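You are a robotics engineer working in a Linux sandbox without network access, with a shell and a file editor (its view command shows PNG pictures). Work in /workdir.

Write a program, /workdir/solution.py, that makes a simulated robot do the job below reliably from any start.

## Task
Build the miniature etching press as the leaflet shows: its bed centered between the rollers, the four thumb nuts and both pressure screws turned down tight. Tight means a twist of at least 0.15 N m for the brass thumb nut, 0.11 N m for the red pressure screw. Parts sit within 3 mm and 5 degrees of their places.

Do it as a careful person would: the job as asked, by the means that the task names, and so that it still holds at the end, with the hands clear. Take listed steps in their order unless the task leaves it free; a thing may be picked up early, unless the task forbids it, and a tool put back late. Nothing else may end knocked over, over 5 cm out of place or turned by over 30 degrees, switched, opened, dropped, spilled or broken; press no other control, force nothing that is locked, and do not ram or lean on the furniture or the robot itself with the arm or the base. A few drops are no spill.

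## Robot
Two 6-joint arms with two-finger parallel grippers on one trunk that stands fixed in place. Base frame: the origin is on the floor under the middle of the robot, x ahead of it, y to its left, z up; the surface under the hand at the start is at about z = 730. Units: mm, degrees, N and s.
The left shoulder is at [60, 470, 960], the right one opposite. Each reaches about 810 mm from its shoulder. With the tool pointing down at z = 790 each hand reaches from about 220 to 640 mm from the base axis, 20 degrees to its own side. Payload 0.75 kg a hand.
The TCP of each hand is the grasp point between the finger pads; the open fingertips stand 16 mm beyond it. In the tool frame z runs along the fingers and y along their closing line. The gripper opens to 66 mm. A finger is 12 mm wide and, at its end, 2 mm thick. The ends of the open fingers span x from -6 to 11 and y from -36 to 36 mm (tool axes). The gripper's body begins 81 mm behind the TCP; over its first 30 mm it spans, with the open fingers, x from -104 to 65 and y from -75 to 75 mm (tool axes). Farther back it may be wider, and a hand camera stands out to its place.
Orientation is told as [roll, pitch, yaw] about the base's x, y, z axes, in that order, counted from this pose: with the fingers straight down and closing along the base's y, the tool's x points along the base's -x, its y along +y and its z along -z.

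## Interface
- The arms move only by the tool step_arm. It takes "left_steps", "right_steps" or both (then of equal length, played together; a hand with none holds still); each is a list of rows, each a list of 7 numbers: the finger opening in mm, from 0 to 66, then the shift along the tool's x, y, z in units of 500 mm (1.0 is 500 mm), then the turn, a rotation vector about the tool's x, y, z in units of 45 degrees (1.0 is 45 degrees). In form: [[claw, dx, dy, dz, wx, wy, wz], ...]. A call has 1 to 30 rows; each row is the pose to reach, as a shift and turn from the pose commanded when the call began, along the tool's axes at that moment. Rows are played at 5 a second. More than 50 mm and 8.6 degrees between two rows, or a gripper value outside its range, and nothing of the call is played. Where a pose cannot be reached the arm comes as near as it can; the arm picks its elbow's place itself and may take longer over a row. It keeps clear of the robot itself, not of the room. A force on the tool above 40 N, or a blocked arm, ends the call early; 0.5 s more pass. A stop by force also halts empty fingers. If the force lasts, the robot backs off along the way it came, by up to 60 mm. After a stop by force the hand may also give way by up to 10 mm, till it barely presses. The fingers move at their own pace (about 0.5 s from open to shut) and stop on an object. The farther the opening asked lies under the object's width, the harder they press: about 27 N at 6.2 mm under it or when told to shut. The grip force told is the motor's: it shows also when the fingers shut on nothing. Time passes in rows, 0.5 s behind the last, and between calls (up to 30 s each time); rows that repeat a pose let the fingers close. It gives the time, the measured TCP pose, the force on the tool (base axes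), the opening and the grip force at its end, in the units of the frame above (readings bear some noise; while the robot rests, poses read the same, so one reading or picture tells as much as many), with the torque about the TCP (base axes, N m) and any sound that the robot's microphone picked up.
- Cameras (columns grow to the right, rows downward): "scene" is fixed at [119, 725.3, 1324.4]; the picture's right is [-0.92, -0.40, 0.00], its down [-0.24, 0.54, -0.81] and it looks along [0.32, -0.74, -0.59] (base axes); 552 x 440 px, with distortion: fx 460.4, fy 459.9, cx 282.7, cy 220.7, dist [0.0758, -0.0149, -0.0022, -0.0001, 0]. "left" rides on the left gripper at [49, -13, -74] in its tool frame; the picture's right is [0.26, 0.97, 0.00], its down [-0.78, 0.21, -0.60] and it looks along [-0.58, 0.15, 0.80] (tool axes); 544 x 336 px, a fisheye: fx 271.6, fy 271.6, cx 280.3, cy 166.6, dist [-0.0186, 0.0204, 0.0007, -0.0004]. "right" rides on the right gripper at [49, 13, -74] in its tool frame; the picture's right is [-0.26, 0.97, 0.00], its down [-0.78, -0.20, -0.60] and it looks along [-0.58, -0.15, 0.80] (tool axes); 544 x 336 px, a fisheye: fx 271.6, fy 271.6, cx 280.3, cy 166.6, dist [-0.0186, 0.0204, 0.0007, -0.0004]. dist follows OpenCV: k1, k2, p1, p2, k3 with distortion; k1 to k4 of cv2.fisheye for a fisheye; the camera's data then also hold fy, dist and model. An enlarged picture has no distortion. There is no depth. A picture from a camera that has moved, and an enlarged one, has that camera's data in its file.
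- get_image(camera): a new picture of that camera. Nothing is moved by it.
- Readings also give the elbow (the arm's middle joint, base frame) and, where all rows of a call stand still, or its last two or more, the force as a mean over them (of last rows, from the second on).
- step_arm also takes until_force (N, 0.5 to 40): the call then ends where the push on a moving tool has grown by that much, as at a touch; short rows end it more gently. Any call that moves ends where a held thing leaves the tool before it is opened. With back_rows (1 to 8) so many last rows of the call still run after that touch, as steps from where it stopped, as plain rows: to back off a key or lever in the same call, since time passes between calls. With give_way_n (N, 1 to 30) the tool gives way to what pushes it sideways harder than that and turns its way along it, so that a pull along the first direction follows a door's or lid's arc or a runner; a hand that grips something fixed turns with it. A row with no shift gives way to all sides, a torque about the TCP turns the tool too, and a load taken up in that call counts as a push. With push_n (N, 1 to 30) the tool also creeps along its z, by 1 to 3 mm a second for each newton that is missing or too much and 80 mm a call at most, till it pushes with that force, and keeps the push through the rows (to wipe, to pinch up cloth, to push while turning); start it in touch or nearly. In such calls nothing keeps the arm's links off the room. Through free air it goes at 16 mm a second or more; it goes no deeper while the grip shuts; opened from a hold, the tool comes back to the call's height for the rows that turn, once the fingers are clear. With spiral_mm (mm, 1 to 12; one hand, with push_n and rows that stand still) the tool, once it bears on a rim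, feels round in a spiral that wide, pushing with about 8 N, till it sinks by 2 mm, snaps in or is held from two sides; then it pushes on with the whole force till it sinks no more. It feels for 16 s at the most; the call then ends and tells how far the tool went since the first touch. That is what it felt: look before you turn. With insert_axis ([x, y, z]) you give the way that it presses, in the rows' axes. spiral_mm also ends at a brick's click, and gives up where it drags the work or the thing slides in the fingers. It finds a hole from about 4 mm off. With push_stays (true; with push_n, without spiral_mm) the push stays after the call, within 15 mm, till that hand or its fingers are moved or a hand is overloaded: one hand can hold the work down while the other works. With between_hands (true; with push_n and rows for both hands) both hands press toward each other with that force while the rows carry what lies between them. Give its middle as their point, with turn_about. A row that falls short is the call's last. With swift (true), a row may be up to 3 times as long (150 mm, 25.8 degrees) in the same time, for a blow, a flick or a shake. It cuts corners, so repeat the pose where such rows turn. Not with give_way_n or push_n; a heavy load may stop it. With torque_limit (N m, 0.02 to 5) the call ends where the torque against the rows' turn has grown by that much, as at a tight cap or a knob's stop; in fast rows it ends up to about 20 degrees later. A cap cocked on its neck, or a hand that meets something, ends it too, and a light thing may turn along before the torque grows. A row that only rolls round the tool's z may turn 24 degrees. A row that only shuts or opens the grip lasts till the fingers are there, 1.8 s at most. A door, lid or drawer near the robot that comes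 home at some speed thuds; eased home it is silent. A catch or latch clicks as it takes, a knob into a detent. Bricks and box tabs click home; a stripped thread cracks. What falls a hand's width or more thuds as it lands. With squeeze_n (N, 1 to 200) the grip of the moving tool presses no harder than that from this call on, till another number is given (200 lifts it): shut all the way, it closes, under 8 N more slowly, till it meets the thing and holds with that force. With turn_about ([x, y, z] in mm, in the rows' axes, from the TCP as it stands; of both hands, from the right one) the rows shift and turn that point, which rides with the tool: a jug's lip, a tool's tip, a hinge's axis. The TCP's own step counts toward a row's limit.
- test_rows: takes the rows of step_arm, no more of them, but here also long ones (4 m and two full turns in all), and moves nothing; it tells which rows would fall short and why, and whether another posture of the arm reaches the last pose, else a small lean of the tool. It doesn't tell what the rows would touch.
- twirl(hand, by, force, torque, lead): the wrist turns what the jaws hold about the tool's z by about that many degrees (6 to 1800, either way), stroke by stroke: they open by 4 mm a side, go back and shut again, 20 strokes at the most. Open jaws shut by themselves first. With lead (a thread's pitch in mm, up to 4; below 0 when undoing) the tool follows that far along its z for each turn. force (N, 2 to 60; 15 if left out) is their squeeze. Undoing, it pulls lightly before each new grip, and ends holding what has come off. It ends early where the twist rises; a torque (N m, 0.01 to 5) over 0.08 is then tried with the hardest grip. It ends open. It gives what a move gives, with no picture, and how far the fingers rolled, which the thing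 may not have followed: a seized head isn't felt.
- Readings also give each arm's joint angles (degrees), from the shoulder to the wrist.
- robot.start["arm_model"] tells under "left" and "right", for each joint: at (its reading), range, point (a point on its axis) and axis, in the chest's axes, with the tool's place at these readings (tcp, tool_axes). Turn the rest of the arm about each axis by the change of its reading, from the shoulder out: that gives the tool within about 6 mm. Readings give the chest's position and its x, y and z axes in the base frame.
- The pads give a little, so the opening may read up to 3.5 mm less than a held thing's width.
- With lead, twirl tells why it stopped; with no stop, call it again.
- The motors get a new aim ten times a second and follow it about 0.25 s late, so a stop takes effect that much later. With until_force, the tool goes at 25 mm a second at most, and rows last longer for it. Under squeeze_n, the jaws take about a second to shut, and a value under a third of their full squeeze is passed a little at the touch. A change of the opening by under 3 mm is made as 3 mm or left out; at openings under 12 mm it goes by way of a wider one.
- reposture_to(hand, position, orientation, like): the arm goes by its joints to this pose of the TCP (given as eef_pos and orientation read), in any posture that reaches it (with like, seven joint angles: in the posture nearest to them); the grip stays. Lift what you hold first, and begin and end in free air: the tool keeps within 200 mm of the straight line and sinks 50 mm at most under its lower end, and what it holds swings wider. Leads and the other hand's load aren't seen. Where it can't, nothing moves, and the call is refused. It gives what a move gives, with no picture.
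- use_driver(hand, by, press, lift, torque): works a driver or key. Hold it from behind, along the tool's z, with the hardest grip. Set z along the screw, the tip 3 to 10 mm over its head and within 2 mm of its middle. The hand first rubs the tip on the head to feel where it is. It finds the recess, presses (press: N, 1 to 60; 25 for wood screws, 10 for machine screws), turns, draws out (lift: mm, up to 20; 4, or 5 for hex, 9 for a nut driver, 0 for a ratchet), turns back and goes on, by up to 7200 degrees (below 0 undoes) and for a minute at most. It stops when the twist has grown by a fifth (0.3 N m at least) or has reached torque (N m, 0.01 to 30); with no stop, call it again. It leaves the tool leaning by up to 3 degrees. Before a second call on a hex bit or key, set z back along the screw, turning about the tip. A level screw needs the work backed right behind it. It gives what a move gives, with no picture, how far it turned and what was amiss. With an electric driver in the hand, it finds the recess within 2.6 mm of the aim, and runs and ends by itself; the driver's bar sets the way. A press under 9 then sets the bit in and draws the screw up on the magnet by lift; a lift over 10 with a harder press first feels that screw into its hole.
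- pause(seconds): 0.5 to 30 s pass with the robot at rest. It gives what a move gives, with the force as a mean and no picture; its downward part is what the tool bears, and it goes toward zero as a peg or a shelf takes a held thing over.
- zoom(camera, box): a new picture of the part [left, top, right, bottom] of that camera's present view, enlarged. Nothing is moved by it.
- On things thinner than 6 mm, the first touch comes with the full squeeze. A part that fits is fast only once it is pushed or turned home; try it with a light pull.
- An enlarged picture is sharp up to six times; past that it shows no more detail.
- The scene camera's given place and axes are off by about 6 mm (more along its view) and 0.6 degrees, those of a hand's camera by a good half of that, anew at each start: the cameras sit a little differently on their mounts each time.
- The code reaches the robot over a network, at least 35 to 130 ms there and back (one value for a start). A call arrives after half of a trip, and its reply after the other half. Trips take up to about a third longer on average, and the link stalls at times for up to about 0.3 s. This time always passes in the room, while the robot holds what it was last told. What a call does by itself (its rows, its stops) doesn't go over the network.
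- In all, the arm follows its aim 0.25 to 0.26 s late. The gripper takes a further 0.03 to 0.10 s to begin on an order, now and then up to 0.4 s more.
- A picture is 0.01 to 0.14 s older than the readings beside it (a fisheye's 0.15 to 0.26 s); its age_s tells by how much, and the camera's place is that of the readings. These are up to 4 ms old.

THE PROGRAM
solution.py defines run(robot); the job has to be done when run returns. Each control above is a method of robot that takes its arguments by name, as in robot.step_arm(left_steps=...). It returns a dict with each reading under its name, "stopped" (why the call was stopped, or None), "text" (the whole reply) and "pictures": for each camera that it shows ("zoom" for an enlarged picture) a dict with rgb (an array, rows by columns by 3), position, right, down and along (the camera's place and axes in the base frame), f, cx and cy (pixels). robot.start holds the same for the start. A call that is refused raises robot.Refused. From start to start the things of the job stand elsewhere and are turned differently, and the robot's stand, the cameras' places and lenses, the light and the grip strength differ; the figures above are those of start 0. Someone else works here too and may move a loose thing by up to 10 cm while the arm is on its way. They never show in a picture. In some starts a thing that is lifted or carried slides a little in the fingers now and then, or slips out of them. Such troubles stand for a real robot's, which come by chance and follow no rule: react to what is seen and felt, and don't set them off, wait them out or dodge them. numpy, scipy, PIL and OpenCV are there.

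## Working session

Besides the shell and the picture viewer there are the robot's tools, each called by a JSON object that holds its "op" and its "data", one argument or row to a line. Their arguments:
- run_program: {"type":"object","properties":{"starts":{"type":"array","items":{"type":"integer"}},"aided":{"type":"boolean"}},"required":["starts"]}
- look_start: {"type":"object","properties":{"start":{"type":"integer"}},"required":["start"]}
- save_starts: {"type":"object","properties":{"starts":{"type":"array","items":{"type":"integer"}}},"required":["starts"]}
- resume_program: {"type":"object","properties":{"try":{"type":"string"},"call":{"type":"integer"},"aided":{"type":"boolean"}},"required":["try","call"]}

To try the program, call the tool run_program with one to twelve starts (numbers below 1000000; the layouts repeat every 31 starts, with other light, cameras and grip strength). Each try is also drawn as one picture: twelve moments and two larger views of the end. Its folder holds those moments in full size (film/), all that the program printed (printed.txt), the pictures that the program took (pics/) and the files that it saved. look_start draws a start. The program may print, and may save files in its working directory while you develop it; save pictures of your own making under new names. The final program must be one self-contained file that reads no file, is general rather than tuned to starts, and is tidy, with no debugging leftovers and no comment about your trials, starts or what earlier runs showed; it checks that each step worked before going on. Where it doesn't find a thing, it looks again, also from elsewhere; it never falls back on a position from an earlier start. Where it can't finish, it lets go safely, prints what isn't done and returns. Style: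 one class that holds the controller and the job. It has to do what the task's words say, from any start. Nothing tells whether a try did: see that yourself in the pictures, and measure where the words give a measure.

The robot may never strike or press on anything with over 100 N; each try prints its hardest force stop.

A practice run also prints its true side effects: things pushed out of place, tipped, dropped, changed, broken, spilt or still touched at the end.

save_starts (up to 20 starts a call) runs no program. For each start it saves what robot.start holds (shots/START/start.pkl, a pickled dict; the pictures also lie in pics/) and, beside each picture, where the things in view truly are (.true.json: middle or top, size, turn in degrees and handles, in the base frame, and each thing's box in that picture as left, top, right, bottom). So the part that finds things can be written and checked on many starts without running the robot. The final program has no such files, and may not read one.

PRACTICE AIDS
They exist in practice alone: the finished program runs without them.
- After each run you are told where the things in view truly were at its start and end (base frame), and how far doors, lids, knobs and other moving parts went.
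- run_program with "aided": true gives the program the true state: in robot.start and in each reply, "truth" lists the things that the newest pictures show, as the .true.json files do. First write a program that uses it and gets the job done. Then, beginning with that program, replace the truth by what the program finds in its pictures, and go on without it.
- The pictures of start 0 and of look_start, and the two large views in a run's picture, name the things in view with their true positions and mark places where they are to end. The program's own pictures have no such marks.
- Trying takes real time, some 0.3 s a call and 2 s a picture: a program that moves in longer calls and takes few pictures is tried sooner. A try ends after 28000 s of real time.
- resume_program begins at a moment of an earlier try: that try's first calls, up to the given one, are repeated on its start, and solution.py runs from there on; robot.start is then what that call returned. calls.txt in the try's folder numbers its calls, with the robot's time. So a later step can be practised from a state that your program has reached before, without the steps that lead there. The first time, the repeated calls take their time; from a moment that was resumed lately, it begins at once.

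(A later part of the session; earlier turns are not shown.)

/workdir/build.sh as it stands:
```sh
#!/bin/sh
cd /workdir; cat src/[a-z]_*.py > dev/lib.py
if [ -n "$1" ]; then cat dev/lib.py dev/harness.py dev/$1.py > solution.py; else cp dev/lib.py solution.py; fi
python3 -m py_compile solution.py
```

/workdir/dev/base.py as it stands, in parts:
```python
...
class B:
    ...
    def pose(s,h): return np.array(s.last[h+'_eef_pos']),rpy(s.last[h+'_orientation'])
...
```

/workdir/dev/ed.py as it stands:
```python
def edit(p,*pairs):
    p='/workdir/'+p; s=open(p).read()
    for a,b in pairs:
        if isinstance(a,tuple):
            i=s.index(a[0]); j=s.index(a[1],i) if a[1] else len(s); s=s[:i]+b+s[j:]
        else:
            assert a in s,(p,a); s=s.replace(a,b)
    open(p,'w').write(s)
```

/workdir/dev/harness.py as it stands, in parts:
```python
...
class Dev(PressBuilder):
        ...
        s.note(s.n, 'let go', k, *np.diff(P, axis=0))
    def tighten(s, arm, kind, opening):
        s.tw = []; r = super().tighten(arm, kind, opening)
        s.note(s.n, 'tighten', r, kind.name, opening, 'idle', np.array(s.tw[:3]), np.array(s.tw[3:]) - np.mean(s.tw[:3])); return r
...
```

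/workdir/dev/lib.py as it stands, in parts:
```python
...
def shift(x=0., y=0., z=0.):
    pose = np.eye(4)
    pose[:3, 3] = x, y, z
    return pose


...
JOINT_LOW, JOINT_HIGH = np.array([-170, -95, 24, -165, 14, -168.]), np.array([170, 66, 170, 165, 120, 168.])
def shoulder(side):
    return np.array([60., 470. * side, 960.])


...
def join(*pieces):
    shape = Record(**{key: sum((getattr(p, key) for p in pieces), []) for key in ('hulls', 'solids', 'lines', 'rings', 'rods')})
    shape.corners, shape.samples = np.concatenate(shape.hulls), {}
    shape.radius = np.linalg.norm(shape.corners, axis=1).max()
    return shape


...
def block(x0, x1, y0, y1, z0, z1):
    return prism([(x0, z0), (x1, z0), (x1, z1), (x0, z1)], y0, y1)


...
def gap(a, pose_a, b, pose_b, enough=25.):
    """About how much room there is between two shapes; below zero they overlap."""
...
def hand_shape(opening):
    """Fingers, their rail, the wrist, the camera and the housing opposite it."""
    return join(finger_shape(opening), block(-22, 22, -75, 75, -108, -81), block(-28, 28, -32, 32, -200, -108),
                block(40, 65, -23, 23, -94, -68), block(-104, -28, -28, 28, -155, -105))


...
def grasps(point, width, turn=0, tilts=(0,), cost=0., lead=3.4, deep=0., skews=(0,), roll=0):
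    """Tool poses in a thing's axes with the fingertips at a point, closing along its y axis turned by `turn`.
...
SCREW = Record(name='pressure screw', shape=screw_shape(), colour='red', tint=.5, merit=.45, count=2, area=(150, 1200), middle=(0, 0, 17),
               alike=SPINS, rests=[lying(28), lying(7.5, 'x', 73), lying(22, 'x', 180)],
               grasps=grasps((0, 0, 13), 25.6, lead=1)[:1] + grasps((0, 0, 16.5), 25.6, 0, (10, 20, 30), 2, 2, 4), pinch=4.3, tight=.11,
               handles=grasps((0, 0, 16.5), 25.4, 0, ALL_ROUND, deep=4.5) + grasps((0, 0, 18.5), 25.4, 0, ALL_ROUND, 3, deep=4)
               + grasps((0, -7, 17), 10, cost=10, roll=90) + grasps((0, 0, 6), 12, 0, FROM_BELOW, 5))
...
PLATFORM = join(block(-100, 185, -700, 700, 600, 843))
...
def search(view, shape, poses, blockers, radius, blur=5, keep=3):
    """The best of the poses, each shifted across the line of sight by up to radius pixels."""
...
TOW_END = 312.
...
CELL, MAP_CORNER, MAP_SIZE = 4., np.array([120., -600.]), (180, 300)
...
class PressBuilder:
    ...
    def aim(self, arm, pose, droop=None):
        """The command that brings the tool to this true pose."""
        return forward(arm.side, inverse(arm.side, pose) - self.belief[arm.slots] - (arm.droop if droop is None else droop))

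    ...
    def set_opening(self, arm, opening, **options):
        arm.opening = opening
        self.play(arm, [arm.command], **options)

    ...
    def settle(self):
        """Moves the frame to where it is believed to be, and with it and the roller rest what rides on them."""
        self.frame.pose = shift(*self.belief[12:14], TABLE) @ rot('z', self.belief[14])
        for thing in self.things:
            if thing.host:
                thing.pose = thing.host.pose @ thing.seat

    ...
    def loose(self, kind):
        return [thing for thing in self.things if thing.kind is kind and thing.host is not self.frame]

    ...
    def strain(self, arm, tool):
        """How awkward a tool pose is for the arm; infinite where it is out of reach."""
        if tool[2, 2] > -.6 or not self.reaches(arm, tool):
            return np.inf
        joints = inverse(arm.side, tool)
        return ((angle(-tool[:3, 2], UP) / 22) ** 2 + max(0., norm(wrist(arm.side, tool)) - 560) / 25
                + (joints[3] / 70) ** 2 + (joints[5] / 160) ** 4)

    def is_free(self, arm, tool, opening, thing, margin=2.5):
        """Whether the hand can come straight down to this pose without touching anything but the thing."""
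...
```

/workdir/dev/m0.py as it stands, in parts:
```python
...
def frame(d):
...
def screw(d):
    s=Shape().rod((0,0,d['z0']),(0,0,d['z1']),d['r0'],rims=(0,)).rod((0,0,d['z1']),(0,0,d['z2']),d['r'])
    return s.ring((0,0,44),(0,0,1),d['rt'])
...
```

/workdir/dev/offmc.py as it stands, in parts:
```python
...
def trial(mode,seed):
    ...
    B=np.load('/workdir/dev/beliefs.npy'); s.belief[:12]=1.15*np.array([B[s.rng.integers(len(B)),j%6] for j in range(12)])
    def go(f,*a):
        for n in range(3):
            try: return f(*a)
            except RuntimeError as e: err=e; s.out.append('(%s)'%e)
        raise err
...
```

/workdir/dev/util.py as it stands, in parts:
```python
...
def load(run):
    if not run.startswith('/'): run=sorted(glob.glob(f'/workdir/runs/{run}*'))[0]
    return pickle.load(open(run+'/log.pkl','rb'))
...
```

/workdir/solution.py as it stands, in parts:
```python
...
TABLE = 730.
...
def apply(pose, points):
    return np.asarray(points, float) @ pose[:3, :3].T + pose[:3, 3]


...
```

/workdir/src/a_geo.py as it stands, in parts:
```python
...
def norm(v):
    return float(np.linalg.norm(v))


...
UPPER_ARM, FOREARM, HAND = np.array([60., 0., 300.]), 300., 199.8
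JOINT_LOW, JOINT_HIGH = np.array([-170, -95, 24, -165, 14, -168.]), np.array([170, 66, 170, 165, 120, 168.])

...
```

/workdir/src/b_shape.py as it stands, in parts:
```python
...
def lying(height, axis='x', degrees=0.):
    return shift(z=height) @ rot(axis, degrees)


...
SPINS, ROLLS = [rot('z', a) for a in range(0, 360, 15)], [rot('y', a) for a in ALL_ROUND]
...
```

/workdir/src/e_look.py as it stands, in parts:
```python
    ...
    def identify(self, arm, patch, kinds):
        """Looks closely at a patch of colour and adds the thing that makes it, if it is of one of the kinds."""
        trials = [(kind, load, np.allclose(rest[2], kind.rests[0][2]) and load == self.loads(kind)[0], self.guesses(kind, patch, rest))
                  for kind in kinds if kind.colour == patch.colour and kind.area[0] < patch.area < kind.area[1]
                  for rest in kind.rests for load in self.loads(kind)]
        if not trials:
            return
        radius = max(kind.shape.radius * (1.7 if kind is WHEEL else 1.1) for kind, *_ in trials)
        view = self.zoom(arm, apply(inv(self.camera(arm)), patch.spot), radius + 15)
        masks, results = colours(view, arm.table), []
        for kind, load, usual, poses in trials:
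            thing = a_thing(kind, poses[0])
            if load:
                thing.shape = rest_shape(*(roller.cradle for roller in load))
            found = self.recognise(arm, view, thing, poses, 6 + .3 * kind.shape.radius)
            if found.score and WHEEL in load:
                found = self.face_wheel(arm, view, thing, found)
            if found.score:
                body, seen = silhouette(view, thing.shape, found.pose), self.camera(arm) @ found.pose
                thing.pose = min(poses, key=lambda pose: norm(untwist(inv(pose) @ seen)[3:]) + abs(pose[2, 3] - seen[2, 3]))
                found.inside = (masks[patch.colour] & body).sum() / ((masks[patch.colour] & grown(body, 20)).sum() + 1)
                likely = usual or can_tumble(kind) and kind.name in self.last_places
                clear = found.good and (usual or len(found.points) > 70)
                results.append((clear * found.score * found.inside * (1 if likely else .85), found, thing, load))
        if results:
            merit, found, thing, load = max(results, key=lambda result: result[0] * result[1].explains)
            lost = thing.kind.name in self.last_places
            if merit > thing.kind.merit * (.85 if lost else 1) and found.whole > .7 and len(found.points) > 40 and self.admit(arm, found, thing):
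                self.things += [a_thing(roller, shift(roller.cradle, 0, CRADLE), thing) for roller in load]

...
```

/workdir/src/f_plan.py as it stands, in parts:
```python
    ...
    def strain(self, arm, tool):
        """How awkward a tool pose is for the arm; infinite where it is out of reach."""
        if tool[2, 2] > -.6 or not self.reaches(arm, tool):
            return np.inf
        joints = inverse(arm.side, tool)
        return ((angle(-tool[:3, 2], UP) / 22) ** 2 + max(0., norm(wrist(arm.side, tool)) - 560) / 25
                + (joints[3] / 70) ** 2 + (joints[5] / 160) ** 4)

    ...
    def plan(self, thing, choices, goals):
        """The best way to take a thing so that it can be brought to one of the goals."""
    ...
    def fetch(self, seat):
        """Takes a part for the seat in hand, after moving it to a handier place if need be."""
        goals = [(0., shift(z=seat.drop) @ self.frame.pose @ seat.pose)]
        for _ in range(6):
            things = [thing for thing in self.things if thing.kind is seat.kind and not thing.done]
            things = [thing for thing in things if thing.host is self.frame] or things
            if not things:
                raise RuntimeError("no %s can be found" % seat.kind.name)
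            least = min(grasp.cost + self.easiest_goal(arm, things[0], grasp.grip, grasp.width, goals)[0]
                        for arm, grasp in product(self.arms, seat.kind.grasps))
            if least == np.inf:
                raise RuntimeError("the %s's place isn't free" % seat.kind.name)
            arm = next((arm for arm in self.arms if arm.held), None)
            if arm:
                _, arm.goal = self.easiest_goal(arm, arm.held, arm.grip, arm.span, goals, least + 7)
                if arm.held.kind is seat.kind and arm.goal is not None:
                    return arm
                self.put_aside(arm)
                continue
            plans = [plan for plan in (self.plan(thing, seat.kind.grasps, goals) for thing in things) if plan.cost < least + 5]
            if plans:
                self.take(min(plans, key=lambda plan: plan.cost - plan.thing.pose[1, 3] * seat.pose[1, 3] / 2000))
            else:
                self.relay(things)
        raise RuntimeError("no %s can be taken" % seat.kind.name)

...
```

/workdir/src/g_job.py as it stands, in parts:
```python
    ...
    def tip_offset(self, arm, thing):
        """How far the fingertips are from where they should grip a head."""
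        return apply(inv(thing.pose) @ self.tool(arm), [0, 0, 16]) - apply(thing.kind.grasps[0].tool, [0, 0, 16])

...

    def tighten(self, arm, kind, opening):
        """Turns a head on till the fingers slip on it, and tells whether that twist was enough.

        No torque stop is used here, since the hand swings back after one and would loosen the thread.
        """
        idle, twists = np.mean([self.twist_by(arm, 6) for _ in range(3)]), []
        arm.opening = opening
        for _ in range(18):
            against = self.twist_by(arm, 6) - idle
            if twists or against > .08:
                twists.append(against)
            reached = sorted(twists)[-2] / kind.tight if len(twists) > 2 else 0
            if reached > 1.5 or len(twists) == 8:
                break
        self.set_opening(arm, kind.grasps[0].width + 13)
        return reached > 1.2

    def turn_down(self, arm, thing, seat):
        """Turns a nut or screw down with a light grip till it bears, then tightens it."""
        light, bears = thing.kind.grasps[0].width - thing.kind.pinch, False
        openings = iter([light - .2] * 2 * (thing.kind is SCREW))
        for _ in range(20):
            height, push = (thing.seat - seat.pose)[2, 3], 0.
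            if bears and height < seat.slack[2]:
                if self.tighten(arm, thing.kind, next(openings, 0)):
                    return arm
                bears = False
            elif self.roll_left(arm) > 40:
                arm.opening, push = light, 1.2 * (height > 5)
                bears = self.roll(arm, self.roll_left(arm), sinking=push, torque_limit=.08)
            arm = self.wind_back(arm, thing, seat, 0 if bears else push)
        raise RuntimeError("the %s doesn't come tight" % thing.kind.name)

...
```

```bash
cd /workdir; ls runs/*/log.pkl | wc -l; python3 - <<'E'
import pickle,glob,numpy as np,re
for p in sorted(glob.glob('/workdir/runs/*/log.pkl')):
    try: L=pickle.load(open(p,'rb'))
    except Exception as e: continue
    Q=[];T=[]
    for e in L:
        r=e[3] if isinstance(e,tuple) and len(e)>3 and isinstance(e[3],dict) else None
        if r and 'left_joint angles' in r:
            Q+= [r['left_joint angles'],r['right_joint angles']]
            if 'short by' in r.get('text',''): T.append((e[0],[l for l in r['text'].split('\n') if 'short by' in l][0][:200],r['left_joint angles'] if 'left_steps' in e[2] else r['right_joint angles']))
    if Q:
        Q=np.array(Q); print(p[14:-8],Q.max(0)[[1,3,5]],Q.min(0)[[1,3,5]],len(T))
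        for t in T[:2]: print('     ',t)
E
```

```text
66
004_start0 [ 63.4 118.7 105.8] [-17.2  13.2  79.5] 1
      (6, 'left hand out of reach, approached as far as the arm can: row 1 (row 1: the arm is stretched; short by 18.0 mm and 0.0 degrees)', [49.2, 61.2, 0.0, 16.6, 0.1, 103.7, 49.0])
005_start0 [ 59.7 128.5 101.5] [-17.1  40.5   2.3] 0
006_start0 [ 41.1 126.7 101.5] [-14.8  60.   49.6] 0
007_start0 [ 41.6 126.2 101.5] [-14.3  60.   65.2] 0
008_start0 [ 27.4 117.7 101.5] [-14.9  60.   76.8] 0
008_start4 [ 27.2 117.9  97.4] [-15.   65.4  76.7] 0
008_start9 [ 27.3 117.9  97.8] [-15.1  65.4  76.5] 0
009_start0 [ 54.3 107.7 114.3] [-3.7 16.9 83.6] 0
010_start0 [ 44.5 124.4 105. ] [-12.9  43.4  46.7] 0
011_start0 [ 24.7 124.1 101.5] [-13.3  60.   39.1] 0
012_start5 [ 46.  124.7 104.7] [-13.2  47.8  39.2] 0
014_start5 [ 46.1 124.7  74.7] [-12.9  68.5  49.2] 0
015_start5 [ 35.6 123.3  96.3] [-12.3  74.9  64.6] 0
016_start5 [ 32.  123.3  69.3] [-12.3  93.3  21.2] 0
017_start5 [ 19.  123.3  69.3] [-12.3 105.1  40.6] 0
018_start5 [ 45.9 139.5  81.7] [-12.3  55.4  22. ] 0
019_start5 [ 42.5 123.3  82.6] [-12.3  57.3  69.3] 0
020_start5 [ 49.8 123.4  92.1] [-12.5  39.9  67.9] 0
021_start5 [ 51.8 123.3  73.6] [-12.3  59.7  61.2] 0
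022_start5 [ 53.8 123.4  88.2] [-12.5  40.9  61.3] 0
023_start5 [ 46.5 123.3  73.7] [-12.3  61.3  69.3] 0
024_start5 [ 62.8 124.1 112.7] [-12.6  42.3  20.1] 1
      (125, "left hand out of reach, approached as far as the arm can: row 2 (row 2: the arm would meet the robot's body; short by 4.0 mm and 0.0 degrees)", [67.2, 33.1, 0.0, 98.1, -2.2, 50.9, -17.4])
025_start1 [ 42.9 124.4 106.1] [-12.9  44.2  44.6] 0
025_start14 [ 42.5 124.1 108.9] [-12.9  44.   36.7] 0
025_start16 [ 43.7 124.7 104.6] [-13.4  43.3  45.9] 0
025_start3 [ 46.1 124.2 109.1] [-12.9  35.6  37.4] 0
025_start8 [ 44.  124.4 111.4] [-13.4  46.8  42.9] 0
025_start9 [ 45.4 123.6 106.9] [-12.3  44.3  49.9] 0
029_start5 [ 40.  123.8  75.9] [-13.   67.4  40.5] 0
030_start5 [ 39.1 123.1  69.9] [-12.4  71.1  68.2] 0
031_start5 [ 39.1 123.1  69.8] [-12.4  71.5  68.7] 0
032_start5 [ 42.9 123.1  86.1] [-12.4  55.5  47.2] 0
033_start5 [ 39.8 123.8  79.7] [-13.   65.2  40.6] 0
034_start5 [ 47.2 123.8  85.2] [-13.   52.1  41.4] 0
035_start5 [ 47.3 123.2  84.5] [-12.4  51.2  50.3] 0
036_start5 [ 47.  123.2  85. ] [-12.4  51.4  46. ] 0
038_start13 [ 38.5 124.5 110.9] [-13.1  44.8  41.6] 0
038_start14 [ 41.2 124.  108.2] [-12.9  46.8  36.8] 0
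038_start19 [ 44.2 124.8 109.5] [-13.4  44.2  41.9] 0
038_start2 [ 43.  124.5 108.4] [-12.9  45.1  41.4] 0
038_start3 [ 45.9 124.2 110.2] [-12.9  44.1  37.6] 0
038_start4 [ 44.7 124.4 113.5] [-13.3  44.6  40.2] 0
038_start7 [ 44.8 123.7 103.2] [-12.7  43.6  44. ] 0
038_start9 [ 43.3 123.7 108.9] [-12.3  43.3  49.6] 0
041_start0 [ 57.6 127.3  90.6] [-12.9  32.7  28.6] 0
043_start40 [ 61.1 134.6 101.8] [-13.6  33.2  15.9] 0
050_start124 [ 59.3 126.5 109.3] [-12.9  43.7  30.6] 0
050_start128 [ 46.1 144.  125.1] [-13.7  44.4  20.9] 1
      (100, 'left hand out of reach, approached as far as the arm can: row 19 (row 19: joint 5 at its end (1 is at the shoulder); short by 7.0 mm and 4.0 degrees)', [0.6, 46.1, 0.0, 54.3, 10.4, 125.1, 29.9])
050_start132 [ 64.5 124.5 123.6] [-13.5  44.   41.7] 0
050_start145 [ 63.7 136.8 108.9] [-12.7  44.2  24.9] 0
051_start124 [ 64.7 145.6 125.4] [-13.1  31.7  13.7] 1
      (449, 'left hand out of reach, approached as far as the arm can: row 4 (row 4: joint 5 at its end (1 is at the shoulder); short by 3.0 mm and 3.0 degrees)', [2.2, 45.1, 0.0, 58.2, -6.9, 125.2, 4.8])
051_start128 [ 66.6 145.9 125.7] [-16.5  32.8  13.4] 3
      (155, 'left hand out of reach, approached as far as the arm can: row 4 (row 4: joint 5 at its end (1 is at the shoulder); short by 19.0 mm and 0.0 degrees)', [2.2, 57.6, 0.0, 42.3, 2.2, 125.7, 94.3])
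      (157, 'left hand out of reach, approached as far as the arm can: row 4 (row 4: joint 5 at its end (1 is at the shoulder); short by 5.0 mm and 0.0 degrees)', [2.2, 54.4, 0.0, 42.4, 2.6, 125.7, 94.8])
051_start132 [ 68.2 147.7 125.7] [-13.3  33.1  13.6] 5
      (372, 'left hand out of reach, approached as far as the arm can: row 4 (row 4: joint 5 at its end (1 is at the shoulder); short by 6.0 mm and 6.0 degrees)', [3.6, 50.4, 0.0, 46.9, 8.8, 125.4, 5.9])
      (826, 'left hand out of reach, approached as far as the arm can: row 4 (row 4: joint 5 at its end (1 is at the shoulder); short by 19.0 mm and 0.0 degrees)', [-13.0, 60.6, 0.0, 35.3, 29.9, 125.3, -56.0])
051_start145 [ 67.3 150.3 125. ] [-14.3  35.5  12.1] 5
      (108, 'left hand out of reach, approached as far as the arm can: row 1 (row 1: joint 6 at its end (1 is at the shoulder); short by 23.0 mm and 1.0 degrees)', [4.8, -14.3, 0.0, 144.5, -47.0, 12.1, 175.8])
      (196, 'left hand out of reach, approached as far as the arm can: row 5 (row 5: joint 5 at its end (1 is at the shoulder); short by 24.0 mm and 0.0 degrees)', [22.1, 59.2, 0.0, 39.5, -2.0, 124.3, -94.9])
052_start155 [ 61.3 127.5 104.6] [-13.6  31.8  20. ] 0
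052_start158 [ 64.3 129.4 111.5] [-13.6  32.1  19.8] 0
052_start164 [ 61.5 125.9 108.3] [-13.7  30.6  13.5] 0
052_start174 [ 64.7 125.1 110.7] [-13.8  32.8  13.7] 0
052_start22 [ 63.6 142.1 107.6] [-13.3  31.5  15.2] 0
052_start45 [ 65.6 140.8 113.4] [-13.1  36.6  17.3] 0
052_start49 [ 60.8 133.1 110.3] [-13.5  39.2  15.6] 0
052_start51 [ 61.2 130.9 110.2] [-13.6  35.4  16.6] 0
052_start52 [ 63.5 131.2 116.5] [-13.1  32.4  18.1] 0
052_start53 [ 64.3 142.6 112.2] [-13.1  32.1  14.9] 0
052_start54 [ 66.1 138.8 110.7] [-13.2  33.1  13.3] 0
052_start84 [ 64.6 142.4 104.5] [-13.4  33.1  16.2] 0
```

```bash
cd /workdir; grep '!!!!' /tmp/mc1.txt | cut -c1-60; grep -c . /tmp/mc1.txt; python3 - <<'E'
exec(open('dev/ed.py').read())
edit('src/a_geo.py',("np.array([170, 66, 170,","np.array([170, 69, 170,"))
edit('src/f_plan.py',("""                + (joints[3] / 70) ** 2 + (joints[5] / 160) ** 4)""","""                + max(0., joints[1] - self.belief[arm.slots][1] - 65) * 2 + (joints[3] / 70) ** 2 + (joints[5] / 160) ** 4)"""))
edit('src/g_job.py',("def tighten(self, arm, kind, opening):","def tighten(self, arm, thing, opening):"),
("""sorted(twists)[-2] / kind.tight if""","""sorted(twists)[-2] / thing.kind.tight if"""),
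("""            if reached > 1.5 or len(twists) == 8:
                break
        self.set_opening(arm, kind.grasps[0].width + 13)""","""            if reached > 1.5 or len(twists) == 8 or norm(self.tip_offset(arm, thing)[:2]) > 6:
                break
        self.set_opening(arm, thing.kind.grasps[0].width + 13)"""),
("self.tighten(arm, thing.kind, next(","self.tighten(arm, thing, next("))
edit('dev/harness.py',("def tighten(s, arm, kind, opening):\n        s.tw = []; r = super().tighten(arm, kind, opening)","def tighten(s, arm, thing, opening):\n        kind = thing.kind; s.tw = []; r = super().tighten(arm, thing, opening)"))
E
./build.sh
python3 - <<'E'
# how often would the new break have fired in run 052, and with what result?
import re,glob,numpy as np
for p in sorted(glob.glob('/workdir/runs/052_*/notes.txt')):
    L=open(p,errors='ignore').read().split('\n'); tips=[]; out=[]
    for l in L:
        m=re.search(r'see_seated True.*\[(.*)\]',l)
        if m: seat=np.array(m.group(1).split(),float); tips=[]
        m=re.search(r'roll 6 op.*tip \[(.*?)\]',l)
        if m: tips.append(np.linalg.norm((np.array(m.group(1).split(),float)-seat)[:2]))
        m=re.search(r'tighten (\w+) (\w+).*\] \[(.*)\]',l)
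        if m:
            tw=np.array(m.group(3).split(),float); t=np.array(tips[3:]); k=np.argmax(t>6) if (t>6).any() else len(t)
            out.append('%s%s %.2f/%.2f o%.0f'%(m.group(1)[0],m.group(2)[0],np.sort(tw)[-2],np.sort(tw[:k+1])[-2] if k else 0,t.max()))
    print(p[18:26],' '.join(out))
E
```

```text
25 L1 5s [338. -17.   8.] r:thumb(388,-21)c0.0 t0 A(420,-360
32 L8 6s [465.  80.   0.] l:bridg(318,46)c0.0 t0 A(460,460,7
34
start155 Tt 0.27/0.27 o3 Tt 0.29/0.29 o1 Tt 0.23/0.23 o1 Tt 0.21/0.21 o8 Tp 0.19/0.19 o1 Tp 0.17/0.17 o2
start158 Tt 0.23/0.23 o2 Tt 0.20/0.20 o4 Tt 0.23/0.23 o2 Tt 0.29/0.29 o1 Tp 0.21/0.21 o2 Tp 0.17/0.17 o2
start164 Tt 0.28/0.28 o2 Tt 0.21/0.21 o14 Tt 0.25/0.22 o11 Tt 0.30/0.30 o2 Tp 0.23/0.23 o1 Tp 0.23/0.23 o3
start174 Tt 0.22/0.22 o7 Tt 0.27/0.27 o2 Tt 0.23/0.22 o7 Ft 0.17/0.17 o13 Tt 0.23/0.23 o4 Tp 0.22/0.22 o2 Tp 0.18/0.18 o2
start22/ Tt 0.18/0.18 o8 Tt 0.27/0.27 o2 Tt 0.28/0.28 o1 Tt 0.25/0.25 o4 Tp 0.23/0.23 o0 Tp 0.21/0.21 o0
start45/ Tt 0.31/0.31 o2 Ft 0.18/0.18 o8 Tt 0.22/0.22 o11 Tt 0.29/0.29 o2 Tt 0.26/0.26 o2 Tp 0.25/0.25 o2 Tp 0.32/0.32 o1
start49/ Tt 0.28/0.28 o1 Tt 0.23/0.23 o1 Tt 0.28/0.28 o1 Tt 0.26/0.26 o1 Tp 0.23/0.23 o1 Tp 0.22/0.22 o1
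start51/ Tt 0.33/0.33 o2 Tt 0.24/0.24 o1 Tt 0.27/0.27 o1 Tt 0.30/0.30 o1 Tp 0.25/0.25 o1 Tp 0.23/0.23 o1
start52/ Tt 0.30/0.30 o1 Tt 0.31/0.31 o2 Tt 0.23/0.23 o2 Tt 0.23/0.23 o1 Tp 0.18/0.18 o1 Tp 0.19/0.19 o1
start53/ Tt 0.29/0.29 o1 Tt 0.25/0.25 o1 Tt 0.30/0.30 o1 Tt 0.27/0.27 o3 Tp 0.18/0.18 o4 Tp 0.22/0.22 o1
start54/ Tt 0.26/0.26 o2 Tt 0.27/0.27 o3 Tt 0.24/0.24 o2 Tt 0.20/0.20 o8 Tp 0.26/0.26 o2 Tp 0.19/0.19 o2
start84/ Tt 0.36/0.36 o1 Tt 0.27/0.27 o1 Tt 0.32/0.32 o2 Tt 0.28/0.28 o2 Tp 0.21/0.21 o1 Tp 0.17/0.17 o1
```

```bash
cd /workdir; grep '^32 ' /tmp/mc1.txt; cd dev; python3 - <<'E'
import sys; sys.argv=['x','plain','0','0']
from offmc import *
k,s=trial('plain',32)
np.set_printoptions(precision=1)
print(s.belief, s.out)
for o in s.things: 
    if norm((o.pose-s.frame.pose)[:2,3])<250: print(o.kind.name,o.pose[:3,3])
start=s.frame.pose; way=np.array([312-465.,0])
moves = [(grasp, way) for grasp in grasps((68.1, 0, 32), 26, 90, (0, -10, 10), 50)]
moves += [(grasp, np.maximum(way, [TOW_END + short - start[0, 3], 0])) for short in (0, 18, 36)
                      for grasp in grasps((-68.1, 0, 32), 26, 90, (0, -10, 10), short) if TOW_END + short < start[0, 3] - 20]
for arm,(g,part) in product(s.arms,moves):
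    a,b=start@g.tool,shift(*part)@start@g.tool
    print(arm.name,g.cost,part,'%.1f %.1f'%(s.strain(arm,a),s.strain(arm,b)),s.is_free(arm,a,26,None),s.is_free(arm,b,26,s.frame),'%.1f'%gap(hand_shape(26), s.aim(arm, b), PLATFORM, np.eye(4), 30))
E
```

```text
32 L8 6s [465.  80.   0.] l:bridg(318,46)c0.0 t0 A(460,460,735 t0) l:lower(324,129)c0.2 t0 A(520,400,739 t0) (the frame is out of reach) (the frame is out of reach) (the frame is out of reach) !!!! the frame is out of reach
[ -2.6  -1.7  -1.   -0.2  -0.6  -0.4   1.3   0.7  -0.6  -1.8  -0.2   1.4 313.1 -15.8   0.1] ['l:bridg(318,46)c0.0 t0', 'A(460,460,735 t0)', 'l:lower(324,129)c0.2 t0', 'A(520,400,739 t0)', 'FRAME l->[312.  80.]', 'r:thumb(301,-67)c0.0 t0', 'A(380,-280,737 t0)', 'FRAME l->[315. -15.]', 'l:lower(520,400)c1.0 t10', 'r575 t10', 'l:lower(617,170)c1.9 t20', 'A(380,140,739 t0)', 'l:lower(380,140)c0.0 t0', 'r517 t0', 'r:handw(523,-123)c0.2 t10', 'r520 t0', 'l:bed(466,239)c0.6 t10', 'r512 t10', 'r:plain(591,-120)c1.3 t22', 'r492 t10', 'l:upper(324,269)c1.2 t10', 'r579 t10', 'r:upper(533,-29)c4.4 t20', 'A(320,-180,741 t0)', 'r:upper(320,-180)c0.1 t0', 'r566 t0', 'l:bridg(426,364)c1.1 t10', 'r578 t10', 'l:bridg(460,460)c0.0 t0', 'r520 t0', 'r:thumb(436,-44)c1.1 t0', 'r581 t0', 'Lturn', 'r:thumb(448,-142)c0.0 t0', 'r554 t0', 'Lturn', 'r:thumb(380,-280)c0.0 t0', 'r511 t0', 'r:thumb(392,-210)c0.0 t0', 'r480 t0', 'r:press(493,-308)c0.0 t0', 'r499 t0', 'r:press(467,-263)c0.3 t0', 'r571 t0', 'Lturn']
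frame [313.1 -15.8 730. ]
handwheel roller [313.1 -15.8 759.6]
bed [313.1 -15.8 777.2]
plain roller [313.1 -15.8 794.2]
lower bearing [313.   26.2 756.9]
upper bearing [313.   26.2 797.6]
bridge [313.   26.2 817.2]
lower bearing [313.1 -57.8 756.9]
upper bearing [313.1 -57.8 797.6]
bridge [313.1 -57.8 817.2]
thumb nut [343.   26.2 829.1]
thumb nut [343.1 -57.8 829.1]
pressure screw [313.   26.2 831. ]
thumb nut [283.   26.1 829.1]
thumb nut [283.1 -57.9 829.1]
pressure screw [313.1 -57.8 831. ]
left 50.0 [-153.    0.] 1.5 1.0 False False -19.7
left 50.0 [-153.    0.] 1.0 0.0 False False -20.1
left 50.0 [-153.    0.] inf 1.3 False False -20.5
left 50.0 [-153.    0.] inf 0.2 False False -21.2
left 50.0 [-153.    0.] 0.8 1.1 False False -19.2
left 50.0 [-153.    0.] 0.2 0.2 False False -19.3
right 50.0 [-153.    0.] 0.0 0.0 False True 11.7
right 50.0 [-153.    0.] 0.7 1.0 False True 11.5
right 50.0 [-153.    0.] 0.2 0.2 False True 11.8
right 50.0 [-153.    0.] 0.8 1.1 False True 11.6
right 50.0 [-153.    0.] 1.4 0.2 False True 11.6
right 50.0 [-153.    0.] 1.9 1.3 False True 11.7
```

```bash
cd /workdir; pkill -f offmc.py; cd dev; python3 - <<'E'
import sys; sys.argv=['x','plain','0','0']
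from offmc import *
import lib
lib.JOINT_HIGH[1]=66
k,s=trial('plain',32)
np.set_printoptions(precision=1)
print(s.belief, s.out[:6])
start=s.frame.pose; way=np.array([312-465.,0])
moves = [(grasp, way) for grasp in grasps((68.1, 0, 32), 26, 90, (0, -10, 10), 50)]
moves += [(grasp, np.maximum(way, [TOW_END + short - start[0, 3], 0])) for short in (0, 18, 36)
                      for grasp in grasps((-68.1, 0, 32), 26, 90, (0, -10, 10), short) if TOW_END + short < start[0, 3] - 20]
for arm,(g,part) in product(s.arms,moves):
    a,b=start@g.tool,shift(*part)@start@g.tool
    if s.strain(arm,a)<np.inf: print(arm.name,g.cost,part,'%.1f %.1f'%(s.strain(arm,a),s.strain(arm,b)),s.is_free(arm,a,26,None),s.is_free(arm,b,26,s.frame),'%.1f'%gap(hand_shape(26), s.aim(arm, b), PLATFORM, np.eye(4), 30))
E
sed -n 30,40p /tmp/mc1.txt | cut -c1-200
```

```text
[ -2.6  -1.7  -1.   -0.2  -0.6  -0.4   1.3   0.7  -0.6  -1.8  -0.2   1.4 465.   80.    0. ] ['l:bridg(318,46)c0.0 t0', 'A(460,460,735 t0)', 'l:lower(324,129)c0.2 t0', 'A(520,400,739 t0)', '(the frame is out of reach)', '(the frame is out of reach)']
left 50.0 [-153.    0.] 2.2 0.7 False True 30.0
left 0.0 [-153.    0.] 0.6 0.9 True False -2.2
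left 0.0 [-153.    0.] 0.0 0.0 True False -2.6
left 0.0 [-153.    0.] 0.9 1.2 True False -2.8
left 0.0 [-153.    0.] 0.2 0.2 False False -3.5
left 0.0 [-153.    0.] 0.7 0.9 False False -1.6
left 0.0 [-153.    0.] 0.2 0.2 True False -1.7
left 18.0 [-135.    0.] 0.6 0.8 True False 4.6
left 18.0 [-135.    0.] 0.0 0.0 True False 4.4
left 18.0 [-135.    0.] 0.9 1.1 True False -0.5
left 18.0 [-135.    0.] 0.2 0.2 False False -1.8
left 18.0 [-135.    0.] 0.7 0.9 False False 0.5
left 18.0 [-135.    0.] 0.2 0.2 True False 1.5
left 36.0 [-117.    0.] 0.6 0.8 True False 4.7
left 36.0 [-117.    0.] 0.0 0.0 True False 4.5
left 36.0 [-117.    0.] 0.9 1.1 True False -0.3
left 36.0 [-117.    0.] 0.2 0.2 False False -1.7
left 36.0 [-117.    0.] 0.7 0.8 False False 0.7
left 36.0 [-117.    0.] 0.2 0.2 True False 1.6
29 L5 13s [312. -17.   2.] FRAME l->[312.  80.] r:thumb(283,-79)c0.0 t0 A(360,-220,737 t0) r:thumb(363,-53)c0.1 t0 A(500,-320,737 t0) FRAME l->[313. -16.] l:lower(320,248)c1.1 t10 r575 t10 l:lower(716
30 L6 10s [332. -14.   3.] r:thumb(315,-29)c0.0 t0 A(400,-220,737 t0) FRAME l->[326.  30.] FRAME l->[324. -14.] l:lower(341,293)c1.4 t10 r581 t10 l:lower(643,247)c2.3 t20 A(420,420,739 t0) l:lower(420
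31 L7 11s [328. -19.   3.] FRAME r->[326. -20.] l:lower(426,87)c1.4 t10 r586 t10 l:lower(595,275)c0.5 t10 r509 t10 r:handw(572,-215)c0.2 t10 r524 t0 l:bed(525,167)c0.5 t10 r527 t10 r:plain(640,-215)c1
32 L8 6s [465.  80.   0.] l:bridg(318,46)c0.0 t0 A(460,460,735 t0) l:lower(324,129)c0.2 t0 A(520,400,739 t0) (the frame is out of reach) (the frame is out of reach) (the frame is out of reach) !!!! th
33 L9 10s [330. -18.   4.] l:bridg(354,102)c0.0 t0 A(400,400,735 t0) r:lower(482,-65)c0.4 t10 A(400,-360,739 t0) FRAME l->[326.  30.] r:thumb(320,-57)c0.0 t0 A(420,-220,737 t0) FRAME l->[326. -16.] r:
34 L10 10s [313. -17.   3.] l:bridg(328,42)c0.0 t0 A(420,220,735 t0) r:lower(309,-88)c0.1 t0 A(520,-460,739 t0) FRAME r->[330. -70.] FRAME r->[312. -69.] FRAME r->[311. -15.] r:lower(520,-460)c0.0 t0 
35 L11 12s [323. -20.   2.] r:upper(349,-10)c0.0 t0 A(400,-240,741 t0) r:upper(381,-66)c0.2 t0 A(400,-380,741 t0) FRAME r->[326. -20.] l:lower(519,220)c1.3 t10 r585 t10 l:lower(603,187)c1.9 t10 A(460,
36 L12 10s [313. -20.   0.] r:thumb(219,-87)c0.8 t10 A(360,-320,737 t0) l:lower(238,-39)c0.9 t10 A(500,340,739 t0) FRAME r->[312. -20.] l:lower(271,84)c1.1 t10 r579 t10 l:lower(500,340)c0.0 t0 r520 t0
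```

```bash
cd /workdir; python3 - <<'E'
exec(open('dev/ed.py').read())
edit('src/f_plan.py',("for short in (0, 18, 36)","for short in range(0, 100, 18)"))
edit('dev/offmc.py',("    def go(f,*a):","""    if mode=='shift':
        s.mode='plain'; f=s.middle.copy()
        for _ in range(50):
            d=np.array([s.rng.choice([415,465,515]),s.rng.choice([-120,-70,-20,30,80,130])])-f
            P=np.array([t.pose[:2,3]+d for t in s.things if t is not s.frame])
            far=np.minimum(*[np.linalg.norm(P-shoulder(q)[:2],axis=1) for q in (1,-1)]).max()
            if d.any() and P[:,0].min()>205 and far<720: break
        else: d=np.zeros(2)
        for t in s.things: t.pose=shift(*d)@t.pose
        s.belief[12:14]+=d; s.settle(); s.middle=f=f+d; s.out.append('@%s'%f)
        X,Y=np.mgrid[:MAP_SIZE[0],:MAP_SIZE[1]]*CELL+MAP_CORNER[:,None,None]
        s.bare=(X>f[0]-240)&(X<f[0]+230)&(abs(Y-f[1])<520)
    def go(f,*a):"""))
E
./build.sh; cd dev; (python3 offmc.py shift 0 48 > /tmp/mc1.txt 2>&1 &); (python3 offmc.py shift 48 96 > /tmp/mc2.txt 2>&1 &) ; sleep 570; cat /tmp/mc[12].txt | wc -l;  grep -h '!!!!' /tmp/mc[12].txt | sed 's/\(@[^]]*]\).*\(.\{200\}\)$/\1 ... \2/'
```

```text
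96
16 L16 36s [310.  98.   2.] @[415 130] ... r:press(379,-186)c0.0 t0 A(379,-186,758 t0) r:press(379,-186)c0.0 t0 A(379,-186,758 t0) r:press(379,-186)c0.0 t0 A(379,-186,758 t0) (no pressure screw can be taken) !!!! no pressure screw can be taken
22 L22 22s [320. 103.   6.] @[415. 130.] ... r:press(479,-180)c0.0 t0 A(479,-180,758 t0) r:press(479,-180)c0.0 t0 A(479,-180,758 t0) r:press(479,-180)c0.0 t0 A(479,-180,758 t0) (no pressure screw can be taken) !!!! no pressure screw can be taken
76 L4 22s [320. 106.  -0.] @[415 130] ... r:press(433,-248)c0.0 t0 A(433,-248,758 t0) r:press(433,-248)c0.0 t0 A(433,-248,758 t0) r:press(433,-248)c0.0 t0 A(433,-248,758 t0) (no pressure screw can be taken) !!!! no pressure screw can be taken
83 L11 25s [317.  99.   3.] @[415 130] ... r:press(377,-247)c0.0 t0 A(377,-247,758 t0) r:press(377,-247)c0.0 t0 A(377,-247,758 t0) r:press(377,-247)c0.0 t0 A(377,-247,758 t0) (no pressure screw can be taken) !!!! no pressure screw can be taken
94 L22 23s [316. 100.  -1.] @[415. 130.] ... r:press(479,-180)c0.0 t0 A(479,-180,758 t0) r:press(479,-180)c0.0 t0 A(479,-180,758 t0) r:press(479,-180)c0.0 t0 A(479,-180,758 t0) (no pressure screw can be taken) !!!! no pressure screw can be taken
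```

```bash
cd /workdir; python3 - <<'E'
exec(open('dev/ed.py').read())
edit('src/f_plan.py',
('''        """Takes a part for the seat in hand, after moving it to a handier place if need be."""
        goals = [(0., shift(z=seat.drop) @ self.frame.pose @ seat.pose)]
        for _ in range(6):
''','''        """Takes a part for the seat in hand, after moving it to a handier place if that helps; a screw has none but its block."""
        goals = [(0., shift(z=seat.drop) @ self.frame.pose @ seat.pose)]
        as_it_is = seat.kind is SCREW and any(screw.pose[2, 2] > .9 for screw in self.loose(SCREW))
        for spare in [5, 5, 5, 5, 9, 14][6 * as_it_is:] + [np.inf] * 3:
'''),("goals, least + 7)","goals, least + spare + 2)"),("if plan.cost < least + 5]","if plan.cost < least + spare]"))
E
./build.sh; cd dev; (for k in 16 22 76; do python3 offmc.py shift $k $((k+1)); done > /tmp/mc1.txt &) ; for k in 83 94; do python3 offmc.py shift $k $((k+1)); done > /tmp/mc2.txt; sleep 25; cat /tmp/mc[12].txt | sed 's/\(@[^]]*]\).*\(.\{330\}\)$/\1 ... \2/'
```

```text
16 L16 29s [310.  98.   2.] @[415 130] ... upper(538,461)c0.0 t0 r425 t0 r:bridg(460,-240)c1.0 t10 r575 t10 l:bridg(390,530)c0.0 t0 r425 t0 l:thumb(289,-2)c0.3 t0 r443 t0 Lturn l:thumb(219,-41)c0.2 t0 r410 t0 Lturn r:thumb(300,-200)c2.8 t10 r571 t10 Lturn r:thumb(314,-58)c0.7 t0 r579 t0 Lturn r:press(375,-238)c1.4 t0 r596 t0 Lturn r:press(380,-186)c6.4 t30 r563 t30 Lturn
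22 L22 15s [320. 103.   6.] @[415. 130.] ...  l:upper(502,434)c0.0 t0 r426 t0 l:bridg(290,405)c0.0 t0 r496 t0 l:bridg(420,433)c0.0 t0 r425 t0 l:thumb(221,9)c0.2 t0 r443 t0 Lturn l:thumb(291,3)c0.2 t0 r412 t0 Lturn r:thumb(400,-260)c3.3 t10 r583 t10 Lturn r:thumb(283,-202)c1.0 t0 r587 t0 Lturn r:press(507,-224)c2.7 t10 r571 t10 Lturn r:press(479,-180)c6.2 t30 r569 t30 Lturn
83 L11 18s [317.  99.   3.] @[415 130] ... )c0.1 t0 r498 t0 l:bridg(234,457)c4.3 t30 A(460,420,735 t0) l:bridg(460,420)c0.0 t0 r428 t0 l:thumb(301,-8)c0.2 t0 r447 t0 Lturn l:thumb(214,-51)c4.6 t20 r341 t20 Lturn r:thumb(460,-260)c3.0 t10 r576 t10 Lturn r:thumb(317,-164)c0.8 t0 r582 t0 Lturn r:press(377,-248)c2.5 t10 r565 t10 Lturn r:press(402,-202)c6.5 t30 r565 t30 Lturn
94 L22 15s [316. 100.  -1.] @[415. 130.] ...  l:upper(502,434)c0.0 t0 r429 t0 l:bridg(290,405)c0.0 t0 r495 t0 l:bridg(420,433)c0.0 t0 r428 t0 l:thumb(221,9)c0.1 t0 r448 t0 Lturn l:thumb(291,3)c0.4 t0 r412 t0 Lturn r:thumb(400,-260)c2.9 t10 r573 t10 Lturn r:thumb(283,-202)c0.9 t0 r584 t0 Lturn r:press(507,-224)c2.5 t10 r564 t10 Lturn r:press(479,-180)c6.2 t30 r568 t30 Lturn
```

```bash
cd /workdir; ./build.sh; python3 -m pyflakes solution.py 2>&1 | head; awk '{ if (length($0)>140) print FILENAME": "FNR": "length($0) }' solution.py; python3 - <<'E'
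import ast,re
s=open('/workdir/solution.py').read(); t=ast.parse(s)
names=set()
for n in ast.walk(t):
    if isinstance(n,(ast.FunctionDef,ast.ClassDef)): names.add(n.name)
for n in t.body:
    if isinstance(n,ast.Assign):
        for x in ast.walk(n.targets[0]):
            if isinstance(x,ast.Name): names.add(x.id)
    if isinstance(n,(ast.Import,ast.ImportFrom)):
        for a in n.names: names.add(a.asname or a.name)
for n in sorted(names):
    if len(re.findall(r'\b%s\b'%n,s))<2: print('unused',n)
# unused locals/args
for f in ast.walk(t):
    if isinstance(f,ast.FunctionDef):
        st={x.id for x in ast.walk(f) if isinstance(x,ast.Name) and isinstance(x.ctx,ast.Store)}|{a.arg for a in f.args.args}
        ld={x.id for x in ast.walk(f) if isinstance(x,ast.Name) and isinstance(x.ctx,ast.Load)}
        u=st-ld-{'_'}
        if u: print(f.name,u)
E
grep -n "print\|open(" solution.py; df -h /workdir | tail -1; du -sh runs
```

```text
python3.13: No module named pyflakes
solution.py: 268: 142
solution.py: 355: 141
solution.py: 1118: 145
solution.py: 1124: 147
solution.py: 1243: 141
unused __init__
unused run
lowest {'self'}
vantage {'self'}
guesses {'self'}
stretch {'self'}
place_for {'self'}
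1919:            print('Stopped: %s. Not done: %s.' % (error, '; '.join(step[0] for step in steps)))
1925:                print('The %s hand is not clear: %s.' % (arm.name, error))
/dev/vda        252G   21G   62G  25% /
18G	runs
```

```bash
cd /workdir; for n in 268 355 1118 1124 1243; do sed -n ${n}p solution.py; done; awk 'length($0)>130' solution.py | wc -l
```

```text
    rods = [(-31, 31, 13., (0, 1)), (31, 53.7, 4.95, (1,)), (-31, -62 if wheel else -53.7, 4.95, (1,))] + [(-62, -73.8, 21.2, (0, 1))] * wheel
NUT = Record(name='thumb nut', shape=nut_shape(), colour='brass', tint=.6, merit=.45, count=4, area=(40, 800), middle=(0, 0, 0), alike=SPINS,
            if merit > thing.kind.merit * (.85 if lost else 1) and found.whole > .7 and len(found.points) > 40 and self.admit(arm, found, thing):
        rivals = [other for other in self.things if other.host is not self.frame and {other.kind.name, thing.kind.name} != {SCREW.name, BLOCK.name}
        if apply(tool, hand.corners)[:, 2].min() < TABLE + min(margin - 2, .5) or gap(hand, self.aim(arm, tool), PLATFORM, np.eye(4), 7) < 6:
33
```

```bash
cd /workdir; python3 - <<'E'
exec(open('dev/ed.py').read())
edit('src/b_shape.py',("4.95, (1,))] + [(-62, -73.8, 21.2, (0, 1))] * wheel","4.95, (1,))]\n    rods += [(-62, -73.8, 21.2, (0, 1))] * wheel"),
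("middle=(0, 0, 0), alike=SPINS,\n             rests=[lying(7)","middle=(0, 0, 0),\n             alike=SPINS, rests=[lying(7)"))
edit('src/e_look.py',("""            lost = thing.kind.name in self.last_places
            if merit > thing.kind.merit * (.85 if lost else 1) and found.whole""","""            enough = thing.kind.merit * (.85 if thing.kind.name in self.last_places else 1)
            if merit > enough and found.whole"""),
("""if other.host is not self.frame and {other.kind.name""","""if other.host is not self.frame
                  and {other.kind.name"""))
edit('src/f_plan.py',("""        if apply(tool, hand.corners)[:, 2].min() < TABLE + min(margin - 2, .5) or gap(hand, self.aim(arm, tool), PLATFORM, np.eye(4), 7) < 6:""",
"""        if (apply(tool, hand.corners)[:, 2].min() < TABLE + min(margin - 2, .5)
                or gap(hand, self.aim(arm, tool), PLATFORM, np.eye(4), 7) < 6):"""))
E
./build.sh; cp solution.py dev/final_053.py; awk 'length($0)>140' solution.py | wc -l
```

```text
0
```

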